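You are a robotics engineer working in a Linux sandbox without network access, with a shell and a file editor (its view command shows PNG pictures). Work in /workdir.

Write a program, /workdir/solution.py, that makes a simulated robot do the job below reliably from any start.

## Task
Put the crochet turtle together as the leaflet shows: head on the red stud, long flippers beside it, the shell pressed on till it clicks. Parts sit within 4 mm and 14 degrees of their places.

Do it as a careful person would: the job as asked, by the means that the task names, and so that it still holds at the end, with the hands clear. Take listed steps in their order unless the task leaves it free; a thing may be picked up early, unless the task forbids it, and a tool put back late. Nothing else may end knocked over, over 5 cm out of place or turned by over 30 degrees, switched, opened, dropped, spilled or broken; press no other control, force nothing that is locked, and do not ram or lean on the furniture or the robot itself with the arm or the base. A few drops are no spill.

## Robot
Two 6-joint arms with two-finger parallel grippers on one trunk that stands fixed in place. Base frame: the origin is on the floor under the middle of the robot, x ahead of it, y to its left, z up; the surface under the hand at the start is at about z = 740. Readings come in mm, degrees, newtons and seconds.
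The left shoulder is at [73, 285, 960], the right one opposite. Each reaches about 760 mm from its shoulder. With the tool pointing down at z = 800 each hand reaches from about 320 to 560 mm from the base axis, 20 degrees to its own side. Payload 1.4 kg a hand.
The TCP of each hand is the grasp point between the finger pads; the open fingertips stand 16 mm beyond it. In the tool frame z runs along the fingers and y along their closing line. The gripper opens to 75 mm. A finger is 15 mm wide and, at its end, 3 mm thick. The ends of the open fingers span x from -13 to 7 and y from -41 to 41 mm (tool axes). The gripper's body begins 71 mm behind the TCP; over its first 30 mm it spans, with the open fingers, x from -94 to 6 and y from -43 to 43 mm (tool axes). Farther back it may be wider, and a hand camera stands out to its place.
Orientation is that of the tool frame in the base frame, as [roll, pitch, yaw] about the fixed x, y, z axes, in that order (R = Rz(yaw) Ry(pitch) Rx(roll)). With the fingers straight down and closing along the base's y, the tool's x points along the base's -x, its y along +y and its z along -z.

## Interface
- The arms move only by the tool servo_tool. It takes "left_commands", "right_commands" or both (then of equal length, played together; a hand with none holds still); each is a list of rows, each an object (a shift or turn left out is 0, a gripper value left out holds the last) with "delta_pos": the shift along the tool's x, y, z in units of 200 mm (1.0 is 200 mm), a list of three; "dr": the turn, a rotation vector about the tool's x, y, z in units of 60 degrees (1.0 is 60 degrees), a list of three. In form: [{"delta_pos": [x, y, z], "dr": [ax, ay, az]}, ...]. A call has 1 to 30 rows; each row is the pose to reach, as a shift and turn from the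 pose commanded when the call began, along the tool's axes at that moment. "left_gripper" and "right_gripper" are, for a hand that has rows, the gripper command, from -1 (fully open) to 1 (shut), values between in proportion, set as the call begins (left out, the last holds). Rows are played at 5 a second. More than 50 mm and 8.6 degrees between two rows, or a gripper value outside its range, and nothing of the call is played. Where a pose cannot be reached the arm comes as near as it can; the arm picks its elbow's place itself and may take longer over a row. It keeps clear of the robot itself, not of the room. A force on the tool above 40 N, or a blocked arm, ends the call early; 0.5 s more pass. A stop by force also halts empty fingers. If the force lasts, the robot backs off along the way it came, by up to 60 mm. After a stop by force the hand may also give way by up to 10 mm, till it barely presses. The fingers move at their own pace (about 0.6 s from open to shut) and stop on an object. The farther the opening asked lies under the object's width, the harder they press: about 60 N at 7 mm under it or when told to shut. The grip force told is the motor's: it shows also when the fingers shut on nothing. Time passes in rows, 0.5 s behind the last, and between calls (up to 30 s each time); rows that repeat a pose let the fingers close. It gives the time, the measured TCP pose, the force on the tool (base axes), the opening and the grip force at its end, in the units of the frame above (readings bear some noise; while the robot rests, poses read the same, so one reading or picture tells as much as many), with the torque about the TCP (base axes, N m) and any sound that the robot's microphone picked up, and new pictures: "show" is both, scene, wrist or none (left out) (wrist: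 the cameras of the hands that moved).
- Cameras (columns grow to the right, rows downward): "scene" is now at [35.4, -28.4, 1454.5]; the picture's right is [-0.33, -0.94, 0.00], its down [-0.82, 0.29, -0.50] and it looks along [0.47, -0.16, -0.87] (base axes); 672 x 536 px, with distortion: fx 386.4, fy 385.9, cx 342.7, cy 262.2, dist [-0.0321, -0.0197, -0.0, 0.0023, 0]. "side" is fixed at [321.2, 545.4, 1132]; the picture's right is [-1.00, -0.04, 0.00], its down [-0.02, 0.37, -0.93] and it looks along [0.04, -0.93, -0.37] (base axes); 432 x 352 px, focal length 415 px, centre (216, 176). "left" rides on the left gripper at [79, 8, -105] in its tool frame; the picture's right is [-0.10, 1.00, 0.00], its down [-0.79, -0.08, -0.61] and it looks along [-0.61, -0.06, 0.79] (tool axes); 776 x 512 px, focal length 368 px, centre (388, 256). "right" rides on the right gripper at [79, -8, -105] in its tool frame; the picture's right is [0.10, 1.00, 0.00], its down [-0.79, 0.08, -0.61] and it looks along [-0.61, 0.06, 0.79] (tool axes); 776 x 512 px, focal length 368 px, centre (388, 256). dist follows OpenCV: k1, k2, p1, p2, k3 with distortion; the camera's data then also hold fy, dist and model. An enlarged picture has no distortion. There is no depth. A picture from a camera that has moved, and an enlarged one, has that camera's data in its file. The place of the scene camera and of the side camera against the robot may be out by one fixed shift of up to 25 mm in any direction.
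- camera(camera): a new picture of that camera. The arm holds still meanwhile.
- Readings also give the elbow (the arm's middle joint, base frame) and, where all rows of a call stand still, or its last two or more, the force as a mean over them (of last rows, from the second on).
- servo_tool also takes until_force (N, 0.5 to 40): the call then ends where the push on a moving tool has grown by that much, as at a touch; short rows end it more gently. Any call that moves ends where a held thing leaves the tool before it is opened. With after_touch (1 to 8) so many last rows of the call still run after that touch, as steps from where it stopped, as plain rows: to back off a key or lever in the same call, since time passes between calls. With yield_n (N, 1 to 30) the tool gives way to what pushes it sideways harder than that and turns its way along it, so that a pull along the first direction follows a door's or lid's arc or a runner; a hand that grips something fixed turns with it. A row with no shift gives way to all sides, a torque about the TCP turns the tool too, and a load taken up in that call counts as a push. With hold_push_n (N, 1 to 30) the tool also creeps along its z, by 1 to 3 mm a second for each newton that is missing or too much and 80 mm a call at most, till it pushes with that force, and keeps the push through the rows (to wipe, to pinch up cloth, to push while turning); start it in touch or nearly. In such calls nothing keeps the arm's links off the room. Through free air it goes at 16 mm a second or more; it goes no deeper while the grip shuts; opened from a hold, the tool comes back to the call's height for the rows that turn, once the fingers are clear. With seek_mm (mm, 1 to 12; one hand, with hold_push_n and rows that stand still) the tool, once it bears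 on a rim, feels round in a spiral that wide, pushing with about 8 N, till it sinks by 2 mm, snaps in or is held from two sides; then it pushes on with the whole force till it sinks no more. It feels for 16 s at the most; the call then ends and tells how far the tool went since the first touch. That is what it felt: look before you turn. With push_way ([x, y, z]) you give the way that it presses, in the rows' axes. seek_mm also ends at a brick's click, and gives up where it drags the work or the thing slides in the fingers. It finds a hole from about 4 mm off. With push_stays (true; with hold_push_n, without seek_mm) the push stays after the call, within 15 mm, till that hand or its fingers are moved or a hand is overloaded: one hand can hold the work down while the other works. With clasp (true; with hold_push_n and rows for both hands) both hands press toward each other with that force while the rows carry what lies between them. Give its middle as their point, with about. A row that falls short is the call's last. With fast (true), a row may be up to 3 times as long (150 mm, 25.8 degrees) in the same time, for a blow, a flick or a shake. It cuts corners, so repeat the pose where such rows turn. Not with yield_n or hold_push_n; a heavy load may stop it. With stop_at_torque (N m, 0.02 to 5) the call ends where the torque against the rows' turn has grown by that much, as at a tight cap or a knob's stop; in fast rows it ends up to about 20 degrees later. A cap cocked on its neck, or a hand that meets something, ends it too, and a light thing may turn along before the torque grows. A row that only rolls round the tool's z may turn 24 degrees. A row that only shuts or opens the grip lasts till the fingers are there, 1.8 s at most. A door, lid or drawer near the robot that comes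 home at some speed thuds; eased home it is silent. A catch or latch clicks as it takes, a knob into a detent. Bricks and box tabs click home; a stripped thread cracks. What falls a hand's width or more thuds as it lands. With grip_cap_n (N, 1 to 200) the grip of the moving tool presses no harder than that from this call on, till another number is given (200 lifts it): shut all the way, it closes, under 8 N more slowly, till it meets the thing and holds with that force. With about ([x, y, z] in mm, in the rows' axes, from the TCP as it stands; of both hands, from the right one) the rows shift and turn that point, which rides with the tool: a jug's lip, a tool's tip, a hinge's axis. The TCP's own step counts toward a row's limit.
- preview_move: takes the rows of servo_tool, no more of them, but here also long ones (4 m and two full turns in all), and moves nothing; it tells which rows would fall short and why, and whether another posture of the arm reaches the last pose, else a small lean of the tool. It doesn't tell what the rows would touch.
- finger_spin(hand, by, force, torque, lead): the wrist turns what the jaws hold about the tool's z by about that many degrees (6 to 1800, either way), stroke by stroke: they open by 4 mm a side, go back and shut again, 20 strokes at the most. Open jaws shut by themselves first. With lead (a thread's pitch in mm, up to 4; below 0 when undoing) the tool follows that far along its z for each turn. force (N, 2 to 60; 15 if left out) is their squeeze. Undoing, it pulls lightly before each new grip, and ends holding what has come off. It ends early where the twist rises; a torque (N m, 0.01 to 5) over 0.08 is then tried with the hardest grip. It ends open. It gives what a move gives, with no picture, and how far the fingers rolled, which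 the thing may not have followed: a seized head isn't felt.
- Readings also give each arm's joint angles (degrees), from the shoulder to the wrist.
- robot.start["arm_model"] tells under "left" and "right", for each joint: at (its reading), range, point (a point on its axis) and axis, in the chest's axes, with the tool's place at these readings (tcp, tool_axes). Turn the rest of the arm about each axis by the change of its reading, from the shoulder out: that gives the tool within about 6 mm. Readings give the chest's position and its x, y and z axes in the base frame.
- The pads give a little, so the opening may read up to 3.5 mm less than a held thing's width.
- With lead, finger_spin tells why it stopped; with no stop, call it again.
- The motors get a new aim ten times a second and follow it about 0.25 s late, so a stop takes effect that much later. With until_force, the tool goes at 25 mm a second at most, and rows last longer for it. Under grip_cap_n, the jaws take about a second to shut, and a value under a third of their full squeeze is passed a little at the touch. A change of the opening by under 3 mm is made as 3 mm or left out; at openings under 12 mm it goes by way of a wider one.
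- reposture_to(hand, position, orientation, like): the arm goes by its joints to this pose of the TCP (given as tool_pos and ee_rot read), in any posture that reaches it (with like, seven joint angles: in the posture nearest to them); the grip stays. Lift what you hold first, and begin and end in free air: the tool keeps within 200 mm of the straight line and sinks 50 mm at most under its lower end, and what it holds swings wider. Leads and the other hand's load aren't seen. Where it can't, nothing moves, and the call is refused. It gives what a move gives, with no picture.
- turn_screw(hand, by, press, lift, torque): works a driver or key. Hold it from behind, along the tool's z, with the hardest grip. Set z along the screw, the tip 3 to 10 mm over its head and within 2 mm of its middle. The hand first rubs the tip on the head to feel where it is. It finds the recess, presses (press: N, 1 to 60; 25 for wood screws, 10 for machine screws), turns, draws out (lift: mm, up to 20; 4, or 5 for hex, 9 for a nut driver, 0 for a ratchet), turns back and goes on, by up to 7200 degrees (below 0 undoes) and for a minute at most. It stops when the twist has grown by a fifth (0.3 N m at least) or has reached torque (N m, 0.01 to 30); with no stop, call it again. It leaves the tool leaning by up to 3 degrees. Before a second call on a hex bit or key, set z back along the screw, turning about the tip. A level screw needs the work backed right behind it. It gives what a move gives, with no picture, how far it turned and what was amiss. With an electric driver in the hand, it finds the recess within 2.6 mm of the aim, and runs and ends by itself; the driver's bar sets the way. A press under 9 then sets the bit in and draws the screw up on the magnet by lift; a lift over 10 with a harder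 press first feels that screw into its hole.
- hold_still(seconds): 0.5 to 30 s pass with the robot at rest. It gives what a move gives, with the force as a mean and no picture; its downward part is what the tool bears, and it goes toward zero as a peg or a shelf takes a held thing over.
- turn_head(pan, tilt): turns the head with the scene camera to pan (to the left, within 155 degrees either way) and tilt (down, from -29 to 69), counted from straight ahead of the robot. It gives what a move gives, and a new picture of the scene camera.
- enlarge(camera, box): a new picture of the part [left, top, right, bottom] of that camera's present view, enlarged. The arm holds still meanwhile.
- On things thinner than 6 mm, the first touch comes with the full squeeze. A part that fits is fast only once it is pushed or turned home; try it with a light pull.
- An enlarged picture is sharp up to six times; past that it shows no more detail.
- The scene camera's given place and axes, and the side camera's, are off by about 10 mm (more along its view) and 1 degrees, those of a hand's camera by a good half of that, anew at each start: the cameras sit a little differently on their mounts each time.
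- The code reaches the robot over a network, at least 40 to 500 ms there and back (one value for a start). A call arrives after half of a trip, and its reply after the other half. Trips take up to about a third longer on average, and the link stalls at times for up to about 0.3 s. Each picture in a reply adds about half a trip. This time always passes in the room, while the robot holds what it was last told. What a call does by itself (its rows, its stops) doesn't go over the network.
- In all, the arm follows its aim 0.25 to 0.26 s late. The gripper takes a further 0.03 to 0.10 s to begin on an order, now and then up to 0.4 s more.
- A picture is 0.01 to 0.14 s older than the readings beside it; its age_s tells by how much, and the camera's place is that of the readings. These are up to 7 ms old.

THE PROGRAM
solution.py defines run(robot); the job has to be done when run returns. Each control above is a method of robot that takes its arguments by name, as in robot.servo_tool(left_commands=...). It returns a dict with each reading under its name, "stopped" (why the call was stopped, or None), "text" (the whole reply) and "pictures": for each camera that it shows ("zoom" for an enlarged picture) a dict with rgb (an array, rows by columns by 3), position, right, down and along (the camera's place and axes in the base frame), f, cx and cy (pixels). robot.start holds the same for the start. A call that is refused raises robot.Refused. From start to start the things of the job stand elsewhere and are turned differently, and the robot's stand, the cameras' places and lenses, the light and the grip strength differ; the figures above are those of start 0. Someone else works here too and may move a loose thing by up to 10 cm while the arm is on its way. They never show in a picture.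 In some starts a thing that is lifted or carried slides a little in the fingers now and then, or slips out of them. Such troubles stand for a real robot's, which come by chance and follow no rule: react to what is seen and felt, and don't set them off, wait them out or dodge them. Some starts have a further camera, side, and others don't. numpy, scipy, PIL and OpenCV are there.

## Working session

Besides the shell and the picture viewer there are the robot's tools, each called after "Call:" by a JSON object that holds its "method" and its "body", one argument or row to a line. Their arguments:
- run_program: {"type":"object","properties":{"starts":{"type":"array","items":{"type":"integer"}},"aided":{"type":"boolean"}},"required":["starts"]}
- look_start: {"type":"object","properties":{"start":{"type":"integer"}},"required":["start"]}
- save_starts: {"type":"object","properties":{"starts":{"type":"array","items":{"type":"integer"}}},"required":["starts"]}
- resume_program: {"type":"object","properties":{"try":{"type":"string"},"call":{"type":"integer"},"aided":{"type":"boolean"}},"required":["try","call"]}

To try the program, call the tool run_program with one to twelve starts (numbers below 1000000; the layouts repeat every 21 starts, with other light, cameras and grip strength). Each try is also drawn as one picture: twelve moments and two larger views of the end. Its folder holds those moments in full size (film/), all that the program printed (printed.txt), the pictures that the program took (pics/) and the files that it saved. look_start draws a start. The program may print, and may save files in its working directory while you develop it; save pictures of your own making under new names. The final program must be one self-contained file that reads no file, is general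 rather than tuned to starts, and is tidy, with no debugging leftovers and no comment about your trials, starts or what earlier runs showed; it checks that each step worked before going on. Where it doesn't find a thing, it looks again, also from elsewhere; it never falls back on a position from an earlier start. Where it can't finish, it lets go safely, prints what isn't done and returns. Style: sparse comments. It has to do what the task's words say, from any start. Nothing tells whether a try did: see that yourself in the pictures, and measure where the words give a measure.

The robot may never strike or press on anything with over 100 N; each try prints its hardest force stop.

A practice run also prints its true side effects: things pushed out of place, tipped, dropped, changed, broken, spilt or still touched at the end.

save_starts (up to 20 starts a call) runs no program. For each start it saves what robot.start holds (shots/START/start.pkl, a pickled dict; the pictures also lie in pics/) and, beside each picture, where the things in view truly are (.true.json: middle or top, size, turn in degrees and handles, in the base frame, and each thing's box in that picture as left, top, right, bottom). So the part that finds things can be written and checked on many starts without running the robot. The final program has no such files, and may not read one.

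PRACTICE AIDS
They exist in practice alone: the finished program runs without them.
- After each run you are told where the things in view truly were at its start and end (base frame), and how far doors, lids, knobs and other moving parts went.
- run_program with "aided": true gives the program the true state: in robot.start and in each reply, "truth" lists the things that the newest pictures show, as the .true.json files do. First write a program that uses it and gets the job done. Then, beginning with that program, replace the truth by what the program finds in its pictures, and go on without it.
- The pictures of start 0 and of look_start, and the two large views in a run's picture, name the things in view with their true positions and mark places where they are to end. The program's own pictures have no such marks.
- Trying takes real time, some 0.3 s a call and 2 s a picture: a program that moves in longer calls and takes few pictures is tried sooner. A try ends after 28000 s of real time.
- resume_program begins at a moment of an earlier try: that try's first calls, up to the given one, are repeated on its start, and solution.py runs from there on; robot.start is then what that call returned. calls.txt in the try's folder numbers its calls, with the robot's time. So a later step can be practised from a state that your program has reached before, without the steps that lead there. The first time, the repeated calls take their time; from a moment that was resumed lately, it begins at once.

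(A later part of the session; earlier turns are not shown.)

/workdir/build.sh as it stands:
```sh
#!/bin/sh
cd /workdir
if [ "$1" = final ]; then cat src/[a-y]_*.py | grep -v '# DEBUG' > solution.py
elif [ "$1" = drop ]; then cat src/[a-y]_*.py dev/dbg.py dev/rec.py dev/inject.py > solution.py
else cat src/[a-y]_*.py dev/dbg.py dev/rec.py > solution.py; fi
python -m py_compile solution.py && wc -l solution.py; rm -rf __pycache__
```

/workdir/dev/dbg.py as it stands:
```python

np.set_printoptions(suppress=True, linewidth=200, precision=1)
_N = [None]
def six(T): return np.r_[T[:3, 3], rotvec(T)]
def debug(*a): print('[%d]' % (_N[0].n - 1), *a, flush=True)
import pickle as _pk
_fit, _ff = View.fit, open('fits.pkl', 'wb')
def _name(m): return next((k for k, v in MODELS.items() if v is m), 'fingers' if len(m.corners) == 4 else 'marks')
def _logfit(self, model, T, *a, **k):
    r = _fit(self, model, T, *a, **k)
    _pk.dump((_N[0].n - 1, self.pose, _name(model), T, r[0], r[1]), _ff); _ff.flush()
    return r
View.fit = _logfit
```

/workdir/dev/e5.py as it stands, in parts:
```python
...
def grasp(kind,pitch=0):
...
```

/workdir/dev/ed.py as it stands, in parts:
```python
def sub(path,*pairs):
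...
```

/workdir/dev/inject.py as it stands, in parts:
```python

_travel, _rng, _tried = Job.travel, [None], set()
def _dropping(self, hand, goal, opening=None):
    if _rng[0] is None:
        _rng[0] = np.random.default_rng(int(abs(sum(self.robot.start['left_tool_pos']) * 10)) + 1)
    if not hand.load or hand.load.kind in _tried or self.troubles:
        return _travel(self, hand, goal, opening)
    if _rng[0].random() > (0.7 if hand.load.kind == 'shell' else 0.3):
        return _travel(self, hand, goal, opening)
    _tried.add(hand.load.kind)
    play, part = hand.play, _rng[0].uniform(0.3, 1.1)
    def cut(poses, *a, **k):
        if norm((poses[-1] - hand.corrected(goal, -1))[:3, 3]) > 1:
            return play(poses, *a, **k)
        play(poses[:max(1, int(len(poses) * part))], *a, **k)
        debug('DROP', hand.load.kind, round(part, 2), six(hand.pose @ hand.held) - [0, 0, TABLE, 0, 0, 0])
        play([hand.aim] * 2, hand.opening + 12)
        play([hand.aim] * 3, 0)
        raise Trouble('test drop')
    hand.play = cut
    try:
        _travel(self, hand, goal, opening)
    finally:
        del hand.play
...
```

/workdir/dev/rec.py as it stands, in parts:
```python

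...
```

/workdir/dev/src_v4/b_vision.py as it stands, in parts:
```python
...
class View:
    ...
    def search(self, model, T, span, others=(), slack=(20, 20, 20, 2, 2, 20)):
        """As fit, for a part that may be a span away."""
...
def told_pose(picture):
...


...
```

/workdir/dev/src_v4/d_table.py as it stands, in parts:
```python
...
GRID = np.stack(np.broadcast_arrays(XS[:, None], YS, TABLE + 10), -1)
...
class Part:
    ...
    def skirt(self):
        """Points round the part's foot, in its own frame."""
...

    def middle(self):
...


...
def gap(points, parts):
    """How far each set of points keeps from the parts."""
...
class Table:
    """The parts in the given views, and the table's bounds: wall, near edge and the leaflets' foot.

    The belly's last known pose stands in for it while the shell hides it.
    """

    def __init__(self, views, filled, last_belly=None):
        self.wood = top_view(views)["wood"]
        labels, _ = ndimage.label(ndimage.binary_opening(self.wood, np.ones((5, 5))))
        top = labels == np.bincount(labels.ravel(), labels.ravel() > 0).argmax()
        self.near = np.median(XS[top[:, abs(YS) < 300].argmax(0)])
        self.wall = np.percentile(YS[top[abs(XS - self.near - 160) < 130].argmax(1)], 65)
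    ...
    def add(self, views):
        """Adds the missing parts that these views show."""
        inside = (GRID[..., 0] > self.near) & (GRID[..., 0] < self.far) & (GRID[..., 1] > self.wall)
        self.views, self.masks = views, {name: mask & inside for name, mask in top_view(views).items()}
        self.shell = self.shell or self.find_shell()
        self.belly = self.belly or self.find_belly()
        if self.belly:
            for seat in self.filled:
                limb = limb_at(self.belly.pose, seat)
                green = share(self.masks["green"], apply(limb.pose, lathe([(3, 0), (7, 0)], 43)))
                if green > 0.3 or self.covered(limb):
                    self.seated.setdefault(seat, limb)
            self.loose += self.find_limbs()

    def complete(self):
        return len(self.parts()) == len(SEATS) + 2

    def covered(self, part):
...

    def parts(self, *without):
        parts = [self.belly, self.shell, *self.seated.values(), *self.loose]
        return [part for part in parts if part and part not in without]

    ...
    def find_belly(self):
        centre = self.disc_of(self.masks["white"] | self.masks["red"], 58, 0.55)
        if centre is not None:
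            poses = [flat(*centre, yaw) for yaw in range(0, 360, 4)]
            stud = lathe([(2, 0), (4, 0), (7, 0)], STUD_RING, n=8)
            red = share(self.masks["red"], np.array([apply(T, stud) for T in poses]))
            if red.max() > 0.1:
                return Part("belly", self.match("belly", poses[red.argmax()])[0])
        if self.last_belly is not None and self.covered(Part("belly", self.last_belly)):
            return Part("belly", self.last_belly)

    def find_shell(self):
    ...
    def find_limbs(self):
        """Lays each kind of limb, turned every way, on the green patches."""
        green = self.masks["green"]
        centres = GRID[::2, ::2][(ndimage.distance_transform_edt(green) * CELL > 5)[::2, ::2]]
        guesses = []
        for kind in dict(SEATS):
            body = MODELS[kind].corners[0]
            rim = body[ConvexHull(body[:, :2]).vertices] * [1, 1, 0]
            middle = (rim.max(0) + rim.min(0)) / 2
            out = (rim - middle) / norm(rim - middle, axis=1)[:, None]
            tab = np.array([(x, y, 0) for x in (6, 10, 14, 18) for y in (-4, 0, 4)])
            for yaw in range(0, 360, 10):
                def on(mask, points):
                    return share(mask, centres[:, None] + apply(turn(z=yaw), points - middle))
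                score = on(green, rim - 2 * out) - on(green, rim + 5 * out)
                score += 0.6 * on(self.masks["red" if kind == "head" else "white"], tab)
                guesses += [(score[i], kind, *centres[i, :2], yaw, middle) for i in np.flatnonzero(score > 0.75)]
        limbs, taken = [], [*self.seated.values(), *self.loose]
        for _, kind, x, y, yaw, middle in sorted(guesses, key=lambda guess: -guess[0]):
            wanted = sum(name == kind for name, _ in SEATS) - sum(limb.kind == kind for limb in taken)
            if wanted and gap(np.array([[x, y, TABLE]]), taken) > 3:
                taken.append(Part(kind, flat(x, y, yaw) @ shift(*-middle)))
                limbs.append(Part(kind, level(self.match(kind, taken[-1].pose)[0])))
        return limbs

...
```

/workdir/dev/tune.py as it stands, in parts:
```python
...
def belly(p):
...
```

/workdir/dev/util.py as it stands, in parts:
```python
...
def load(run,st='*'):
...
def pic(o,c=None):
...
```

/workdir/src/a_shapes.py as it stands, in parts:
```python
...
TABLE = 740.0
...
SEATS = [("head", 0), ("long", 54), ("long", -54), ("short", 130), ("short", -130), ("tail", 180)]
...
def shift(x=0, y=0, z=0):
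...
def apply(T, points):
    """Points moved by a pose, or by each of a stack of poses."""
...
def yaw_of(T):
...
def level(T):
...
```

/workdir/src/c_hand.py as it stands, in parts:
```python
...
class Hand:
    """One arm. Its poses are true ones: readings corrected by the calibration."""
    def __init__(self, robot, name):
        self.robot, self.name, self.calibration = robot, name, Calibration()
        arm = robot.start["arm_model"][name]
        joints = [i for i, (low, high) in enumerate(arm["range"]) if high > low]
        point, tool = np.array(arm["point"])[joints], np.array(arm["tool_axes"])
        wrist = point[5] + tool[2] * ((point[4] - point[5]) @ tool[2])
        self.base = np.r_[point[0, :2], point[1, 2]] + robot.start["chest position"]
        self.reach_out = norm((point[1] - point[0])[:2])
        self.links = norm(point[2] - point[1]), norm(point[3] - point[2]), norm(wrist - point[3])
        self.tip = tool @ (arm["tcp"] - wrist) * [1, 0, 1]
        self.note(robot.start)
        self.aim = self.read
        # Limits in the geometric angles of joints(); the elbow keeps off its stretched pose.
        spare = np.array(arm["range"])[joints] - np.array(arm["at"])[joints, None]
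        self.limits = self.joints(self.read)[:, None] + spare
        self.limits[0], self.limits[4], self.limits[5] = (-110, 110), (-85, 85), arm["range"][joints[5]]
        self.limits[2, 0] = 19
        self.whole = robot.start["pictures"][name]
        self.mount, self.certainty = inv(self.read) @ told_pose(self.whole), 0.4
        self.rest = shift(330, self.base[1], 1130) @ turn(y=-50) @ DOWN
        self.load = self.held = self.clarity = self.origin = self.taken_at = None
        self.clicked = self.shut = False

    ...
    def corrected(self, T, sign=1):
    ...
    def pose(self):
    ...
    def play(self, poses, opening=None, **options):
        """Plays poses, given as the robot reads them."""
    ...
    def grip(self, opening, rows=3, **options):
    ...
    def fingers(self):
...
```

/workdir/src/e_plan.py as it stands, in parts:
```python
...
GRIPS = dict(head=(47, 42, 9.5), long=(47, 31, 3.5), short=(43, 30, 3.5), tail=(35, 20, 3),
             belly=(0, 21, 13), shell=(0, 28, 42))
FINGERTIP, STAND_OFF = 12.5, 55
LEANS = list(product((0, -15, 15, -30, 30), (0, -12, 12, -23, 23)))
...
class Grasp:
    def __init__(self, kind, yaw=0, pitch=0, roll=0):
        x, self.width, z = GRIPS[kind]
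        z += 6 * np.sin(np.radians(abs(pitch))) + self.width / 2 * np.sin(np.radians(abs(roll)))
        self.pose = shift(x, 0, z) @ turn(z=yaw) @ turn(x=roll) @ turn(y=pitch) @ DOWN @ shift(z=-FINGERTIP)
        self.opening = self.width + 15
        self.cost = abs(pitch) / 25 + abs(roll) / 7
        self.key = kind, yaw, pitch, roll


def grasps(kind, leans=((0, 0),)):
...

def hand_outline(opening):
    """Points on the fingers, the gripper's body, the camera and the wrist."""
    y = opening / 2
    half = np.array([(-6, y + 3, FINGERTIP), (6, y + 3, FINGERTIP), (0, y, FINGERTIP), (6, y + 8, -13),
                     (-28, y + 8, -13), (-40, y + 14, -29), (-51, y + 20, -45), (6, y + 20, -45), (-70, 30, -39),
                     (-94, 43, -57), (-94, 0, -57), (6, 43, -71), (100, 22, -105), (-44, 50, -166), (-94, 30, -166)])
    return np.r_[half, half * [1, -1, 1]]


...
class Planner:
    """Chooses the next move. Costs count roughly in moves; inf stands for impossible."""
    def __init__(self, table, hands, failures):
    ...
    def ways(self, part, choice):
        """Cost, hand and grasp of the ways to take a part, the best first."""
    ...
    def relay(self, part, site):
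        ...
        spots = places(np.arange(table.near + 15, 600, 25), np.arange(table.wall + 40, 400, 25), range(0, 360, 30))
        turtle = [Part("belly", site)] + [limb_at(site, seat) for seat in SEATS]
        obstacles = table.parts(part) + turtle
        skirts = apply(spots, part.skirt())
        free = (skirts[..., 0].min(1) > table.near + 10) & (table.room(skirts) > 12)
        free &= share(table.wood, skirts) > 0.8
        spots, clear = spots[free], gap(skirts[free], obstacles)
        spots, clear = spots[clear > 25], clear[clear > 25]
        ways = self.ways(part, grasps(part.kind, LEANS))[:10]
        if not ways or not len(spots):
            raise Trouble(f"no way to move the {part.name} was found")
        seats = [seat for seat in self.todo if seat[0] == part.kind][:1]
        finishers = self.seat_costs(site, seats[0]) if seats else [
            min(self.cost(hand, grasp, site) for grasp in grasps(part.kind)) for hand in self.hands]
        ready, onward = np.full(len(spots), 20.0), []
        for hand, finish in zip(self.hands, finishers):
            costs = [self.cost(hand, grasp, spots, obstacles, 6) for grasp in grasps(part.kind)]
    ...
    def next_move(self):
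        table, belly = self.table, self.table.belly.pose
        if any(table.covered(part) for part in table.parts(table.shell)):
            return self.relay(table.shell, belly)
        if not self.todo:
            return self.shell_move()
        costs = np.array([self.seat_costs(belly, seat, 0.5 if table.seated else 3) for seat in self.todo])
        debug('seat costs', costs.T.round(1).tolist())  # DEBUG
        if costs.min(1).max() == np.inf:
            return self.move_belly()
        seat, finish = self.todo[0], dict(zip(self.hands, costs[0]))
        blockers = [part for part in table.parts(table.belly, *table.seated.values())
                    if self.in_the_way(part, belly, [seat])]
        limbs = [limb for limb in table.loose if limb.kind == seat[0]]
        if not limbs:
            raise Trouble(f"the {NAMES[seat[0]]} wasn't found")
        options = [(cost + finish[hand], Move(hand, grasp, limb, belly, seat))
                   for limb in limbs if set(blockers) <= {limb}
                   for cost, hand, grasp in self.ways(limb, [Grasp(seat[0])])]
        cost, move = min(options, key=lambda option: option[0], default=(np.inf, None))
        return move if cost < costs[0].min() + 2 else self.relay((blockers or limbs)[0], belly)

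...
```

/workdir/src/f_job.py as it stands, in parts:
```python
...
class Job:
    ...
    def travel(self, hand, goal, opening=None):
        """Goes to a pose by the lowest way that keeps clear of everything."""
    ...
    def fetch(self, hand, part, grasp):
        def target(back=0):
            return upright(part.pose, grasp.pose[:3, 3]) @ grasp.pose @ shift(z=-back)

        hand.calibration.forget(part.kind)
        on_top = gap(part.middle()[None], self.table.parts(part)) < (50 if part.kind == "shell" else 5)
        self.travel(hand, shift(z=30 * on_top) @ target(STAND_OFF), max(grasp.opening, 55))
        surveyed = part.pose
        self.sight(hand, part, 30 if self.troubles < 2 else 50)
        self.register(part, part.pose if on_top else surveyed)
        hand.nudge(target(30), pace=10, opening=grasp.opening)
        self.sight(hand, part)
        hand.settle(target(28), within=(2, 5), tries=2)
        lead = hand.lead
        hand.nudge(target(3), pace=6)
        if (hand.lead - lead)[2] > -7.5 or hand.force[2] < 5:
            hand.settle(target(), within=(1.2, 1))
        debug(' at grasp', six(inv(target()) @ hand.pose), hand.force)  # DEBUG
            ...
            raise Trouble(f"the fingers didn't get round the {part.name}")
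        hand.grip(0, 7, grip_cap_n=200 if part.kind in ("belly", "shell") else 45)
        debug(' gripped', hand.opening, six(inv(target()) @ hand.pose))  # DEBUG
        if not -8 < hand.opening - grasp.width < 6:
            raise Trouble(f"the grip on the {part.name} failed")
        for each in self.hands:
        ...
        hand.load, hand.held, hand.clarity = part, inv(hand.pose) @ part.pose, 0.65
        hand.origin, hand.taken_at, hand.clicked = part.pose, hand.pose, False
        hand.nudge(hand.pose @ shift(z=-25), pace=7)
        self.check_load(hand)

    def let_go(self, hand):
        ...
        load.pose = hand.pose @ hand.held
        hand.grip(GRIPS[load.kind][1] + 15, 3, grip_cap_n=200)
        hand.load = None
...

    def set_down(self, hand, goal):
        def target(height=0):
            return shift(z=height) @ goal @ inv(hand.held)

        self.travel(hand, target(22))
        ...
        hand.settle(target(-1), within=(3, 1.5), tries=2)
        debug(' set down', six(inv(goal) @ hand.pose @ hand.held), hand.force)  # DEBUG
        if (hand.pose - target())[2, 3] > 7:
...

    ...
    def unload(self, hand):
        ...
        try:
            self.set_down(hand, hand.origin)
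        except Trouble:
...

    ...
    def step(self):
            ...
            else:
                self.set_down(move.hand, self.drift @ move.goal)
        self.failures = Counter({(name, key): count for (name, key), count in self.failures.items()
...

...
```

View /workdir/v/s.png

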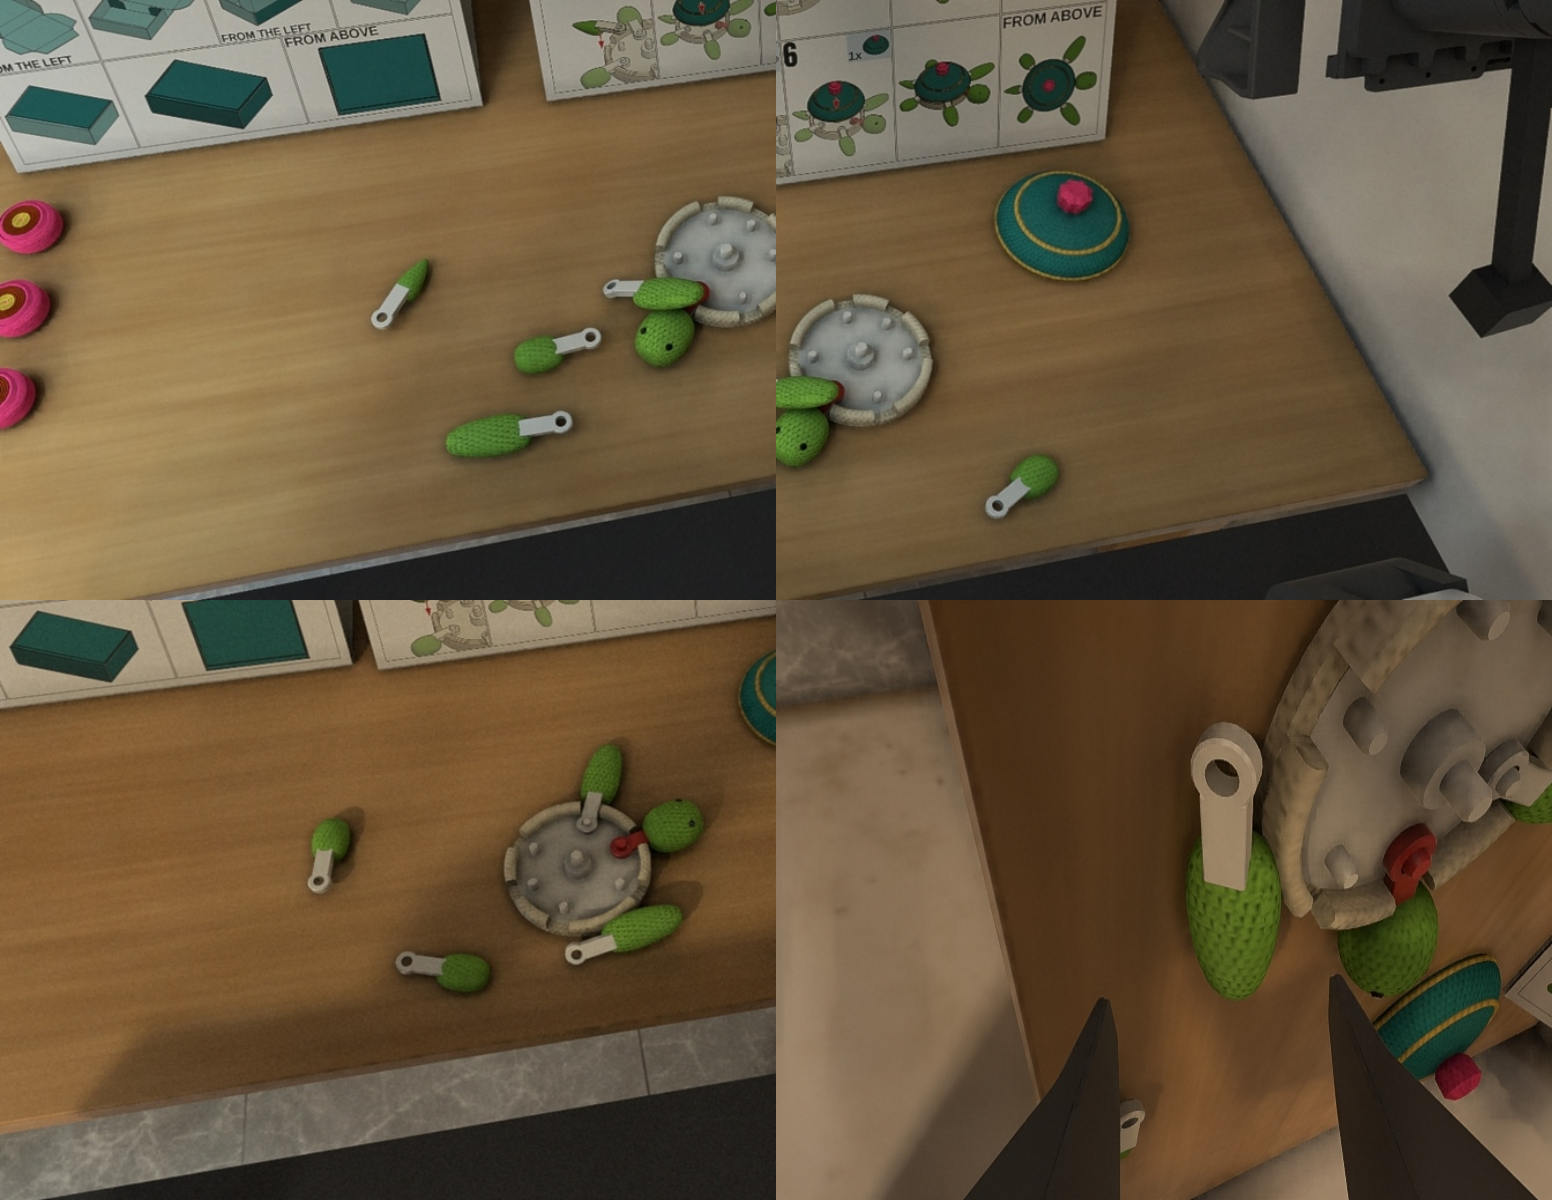

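```bash
cd /workdir; python - <<'E'
exec(open('dev/ed.py').read())
sub('src/e_plan.py',
('''             belly=(0, 21, 13), shell=(0, 28, 42))
''','''             belly=(0, 21, 13), shell=(0, 28, 42), tab=(12, 13, 8))
'''),
('''    def __init__(self, kind, yaw=0, pitch=0, roll=0):
        x, self.width, z = GRIPS[kind]
''','''    def __init__(self, kind, yaw=0, pitch=0, roll=0, by_tab=False):
        x, self.width, z = GRIPS["tab" if by_tab else kind]
'''),
('''        self.opening = self.width + 15
        self.cost = abs(pitch) / 25 + abs(roll) / 7
        self.key = kind, yaw, pitch, roll
''','''        self.opening = self.width + (11 if by_tab else 15)
        self.cost = abs(pitch) / 25 + abs(roll) / 7 + 2 * by_tab
        self.key = kind, yaw, pitch, roll, by_tab
'''),
('''def hand_outline(opening):''','''def tab_grasps(kind):
    """For a limb whose body is hemmed in. The head is too tall to pass under the backs of the fingers."""
    yaws = dict(belly=(), shell=(), head=(180,)).get(kind, (0, 180))
    return [Grasp(kind, yaw, *lean, by_tab=True) for lean in LEANS[::5] for yaw in yaws]


def hand_outline(opening):'''),
('ways = self.ways(part, grasps(part.kind, LEANS))[:10]','ways = self.ways(part, grasps(part.kind, LEANS) + tab_grasps(part.kind))[:10]'),
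('''                   for limb in limbs if set(blockers) <= {limb}
''','''                   for limb in limbs if set(blockers) <= {limb} and not table.leaning(limb)
'''))
sub('src/d_table.py',
('''    def parts(self, *without):''','''    def leaning(self, part):
        """Whether a part may rest on or against another."""
        return gap(apply(part.pose, part.skirt()), self.parts(part)) < 0

    def parts(self, *without):'''),
('''            self.loose += self.find_limbs()
''','''            self.loose += self.find_limbs()
        for limb in self.loose:
            if gap(limb.middle()[None], self.parts(limb, self.shell)) < 4:
                limb.pose = shift(z=18) @ level(limb.pose)
'''),
('''        green = self.masks["green"]
''','''        green = self.masks["green"]
        white = self.masks["white"] * np.where(gap(GRID[..., None, :], [self.belly]) < 0, 0.5, 1)
'''),
('''on(self.masks["red" if kind == "head" else "white"], tab)''','''on(self.masks["red"] if kind == "head" else white, tab)'''))
sub('src/f_job.py',
('hand.origin, hand.taken_at, hand.clicked = part.pose, hand.pose, False','hand.taken_at, hand.clicked = hand.pose, False'),
('hand.grip(GRIPS[load.kind][1] + 15, 3, grip_cap_n=200)','hand.grip(hand.opening + 16, 3, grip_cap_n=200)'),
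('''        def target(height=0):
            return shift(z=height) @ goal @ inv(hand.held)
''','''        """Lowers the hand over a goal pose of the tool till its load meets the table."""
        def target(height=0):
            points = np.r_[apply(hand.held, np.concatenate(hand.load.model.corners)), hand_outline(hand.opening)]
            return shift(z=TABLE + height - apply(goal, points)[:, 2].min()) @ goal
'''),
("debug(' set down', six(inv(goal) @ hand.pose @ hand.held), hand.force)","debug(' set down', six(inv(target()) @ hand.pose), hand.force)"),
('self.set_down(hand, hand.origin)','self.set_down(hand, hand.taken_at)'),
('self.set_down(move.hand, self.drift @ move.goal)','self.set_down(move.hand, self.drift @ move.goal @ move.grasp.pose)'),
('''        on_top = gap(part.middle()[None], self.table.parts(part)) < (50 if part.kind == "shell" else 5)
        self.travel(hand, shift(z=30 * on_top) @ target(STAND_OFF), max(grasp.opening, 55))
''','''        leaning = part not in self.table.seated.values() and self.table.leaning(part)
        self.travel(hand, shift(z=25 * leaning) @ target(STAND_OFF), max(grasp.opening, 55))
'''),
('part.pose if on_top else surveyed','part.pose if leaning else surveyed'))
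sub('src/c_hand.py',('self.clarity = self.origin = self.taken_at','self.clarity = self.taken_at'))
E
grep -n "def gap" -A8 src/d_table.py; grep -n "find_load" src/f_job.py | head -3; sed -n '/^\[157\]/,/^\[160\]/p' runs/018_start31/printed.txt; sed -n '155,163p' runs/018_start31/calls.txt; sed -n '151,158p' runs/018_start34/calls.txt
```

```text
39:def gap(points, parts):
40-    """How far each set of points keeps from the parts."""
41-    least = np.full(points.shape[:-2], 1e3)
42-    for x, y, top, r in (circle for part in parts for circle in part.circles()):
43-        across = np.hypot(points[..., 0] - x, points[..., 1] - y) - r
44-        least = np.minimum(least, np.maximum(across, points[..., 2] - top).min(-1))
45-    return least
46-
47-
122:    def find_load(self, hand, view, others=()):
141:        self.find_load(hand, hand.look(region(hand.load.kind, hand.pose @ hand.held, 12)))
289:            others.append(self.find_load(hand, view, others + [(belly.model, belly.pose)]))
[157] DROP long 0.66 [ 388.4  -19.2   56.1    0.4    0.4 -126.1]
Trouble: test drop
[160]  travel left 1 0 29
155 304.0 s enlarge
156 306.1 s servo_tool
157 310.1 s servo_tool
158 311.6 s servo_tool
159 314.2 s servo_tool
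160 316.0 s servo_tool
161 321.4 s servo_tool
162 322.8 s servo_tool
163 323.2 s enlarge
151 223.2 s enlarge
152 224.8 s servo_tool
153 229.8 s servo_tool
154 231.4 s servo_tool
155 233.6 s servo_tool
156 234.9 s servo_tool
157 240.0 s servo_tool
158 241.0 s servo_tool
```

```bash
cd /workdir; python - <<'E'
exec(open('dev/ed.py').read())
sub('src/d_table.py',('return gap(apply(part.pose, part.skirt()), self.parts(part)) < 0','return gap(apply(level(part.pose), part.skirt()), self.parts(part)) < 3'))
s=open('dev/inject.py').read()
s=s.replace("        play(poses[:max(1, int(len(poses) * part))], *a, **k)\n","""        n = max(1, int(len(poses) * part))
        if hand.load.kind != 'belly':
            d = [norm((apply(hand.corrected(T) @ hand.held, hand.load.skirt()).mean(0) - self.table.belly.pose[:3, 3])[:2]) for T in poses]
            if min(d) < 90: n = int(np.argmin(d)) + 1
        play(poses[:n], *a, **k)
""")
s=s.replace("    _tried.add(hand.load.kind)\n","    _tried.add(hand.load.kind)\n")
open('dev/inject.py','w').write(s)
E
export OMP_NUM_THREADS=1 OPENBLAS_NUM_THREADS=1; cat > dev/t_drop.py <<'E'
exec(open('/workdir/dev/lib.py').read())
import types
for st,ns,filled in((31,[(163,164),(166,167),(168,169)],[SEATS[0]]),(34,[(159,160),(162,163)],SEATS[:2])):
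    L=load(18,st); S=dict(L[0][3]); S['pictures']={c:pic(S,c) for c in S['pictures']}
    rb=types.SimpleNamespace(start=S); H=[Hand(rb,n) for n in('left','right')]
    import re
    anchor=np.array(re.search(r'anchor \[([^\]]*)\]',open(f'runs/018_start{st}/printed.txt').read())[1].split(),float)
    for n in ns:
        ps=[pic(L[k][3]) for k in n]; t=Table([View(p,shift(*anchor)@told_pose(p)) for p in ps],filled)
        print(st,n,[(p.kind,p.pose[:3,3].round().tolist(),round(yaw_of(p.pose)),bool(t.leaning(p))) for p in t.loose if p.kind=='long'])
        try: m=Planner(t,H,Counter()).next_move(); print('  ',m.hand.name,m.grasp.key,m.part.pose[:2,3],m.goal[:2,3])
        except Trouble as e: print('  ',e)
E
python dev/t_drop.py; ./build.sh drop
```

```text
31 (163, 164) [('long', [265.0, 35.0, 740.0], 90, False), ('long', [373.0, -21.0, 758.0], -104, True)]
   left ('long', 0, 0, 0, True) [372.8 -21.1] [432.  56.]
31 (166, 167) []
1472 solution.pyTraceback (most recent call last):
  File "/workdir/dev/t_drop.py", line 11, in <module>
    try: m=Planner(t,H,Counter()).next_move(); print('  ',m.hand.name,m.grasp.key,m.part.pose[:2,3],m.goal[:2,3])
           ~~~~~~~~~~~~~~~~~~~~~~~~~~~~~~~~^^
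  File "/workdir/src/e_plan.py", line 149, in next_move
    table, belly = self.table, self.table.belly.pose
                               ^^^^^^^^^^^^^^^^^^^^^
AttributeError: 'NoneType' object has no attribute 'pose'
```

```bash
cd /workdir; python - <<'E'
exec(open('dev/ed.py').read())
sub('src/d_table.py',('''        if self.last_belly is not None and self.covered(Part("belly", self.last_belly)):
            return Part("belly", self.last_belly)
''','''        if self.last_belly is not None:
            last = Part("belly", self.last_belly)
            if self.covered(last) or centre is not None and norm(centre - last.pose[:2, 3]) < 20:
                return last
'''),
("    The belly's last known pose stands in for it while the shell hides it.","    The belly's last known pose stands in for it while other parts hide it or its red stud."))
s=open('dev/t_drop.py').read()
s=s.replace("for p in ps],filled)","for p in ps],filled,last); last=level(t.belly.pose)").replace("    for n in ns:","    last=None\n    for n in ns:")
open('dev/t_drop.py','w').write(s)
E
export OMP_NUM_THREADS=1 OPENBLAS_NUM_THREADS=1; python dev/t_drop.py; ./build.sh drop
```

```text
31 (163, 164) [('long', [265.0, 35.0, 740.0], 90, False), ('long', [373.0, -21.0, 758.0], -104, True)]
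   left ('long', 0, 0, 0, True) [372.8 -21.1] [432.  56.]
31 (166, 167) [('long', [266.0, 38.0, 740.0], 90, False), ('long', [374.0, -20.0, 740.0], -104, True)]
   right ('long', 180, 0, 0, True) [373.7 -19.6] [384.  81.]
31 (168, 169) [('long', [266.0, 38.0, 740.0], 90, False), ('long', [374.0, -20.0, 740.0], -104, True)]
   right ('long', 180, 0, 0, True) [373.7 -19.7] [384.  81.]
34 (159, 160) [('long', [309.0, -5.0, 740.0], -76, True)]
   left ('long', 0, 0, 0, True) [309.1  -5.3] [284. 181.]
34 (162, 163) [('long', [313.0, -0.0, 740.0], -76, True)]
   left ('long', 0, 0, 0, True) [312.8  -0.2] [288. 185.]
1474 solution.py
```

```bash
cd /workdir && ls && wc -l src/*.py solution.py && cat build.sh
```

```text
build.sh
dev
pics
runs
shots
solution.py
src
start0
v
   168 src/a_shapes.py
   210 src/b_vision.py
   201 src/c_hand.py
   178 src/d_table.py
   181 src/e_plan.py
   476 src/f_job.py
  1474 solution.py
  2888 total
#!/bin/sh
cd /workdir
if [ "$1" = final ]; then cat src/[a-y]_*.py | grep -v '# DEBUG' > solution.py
elif [ "$1" = drop ]; then cat src/[a-y]_*.py dev/dbg.py dev/rec.py dev/inject.py > solution.py
else cat src/[a-y]_*.py dev/dbg.py dev/rec.py > solution.py; fi
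python -m py_compile solution.py && wc -l solution.py; rm -rf __pycache__
```

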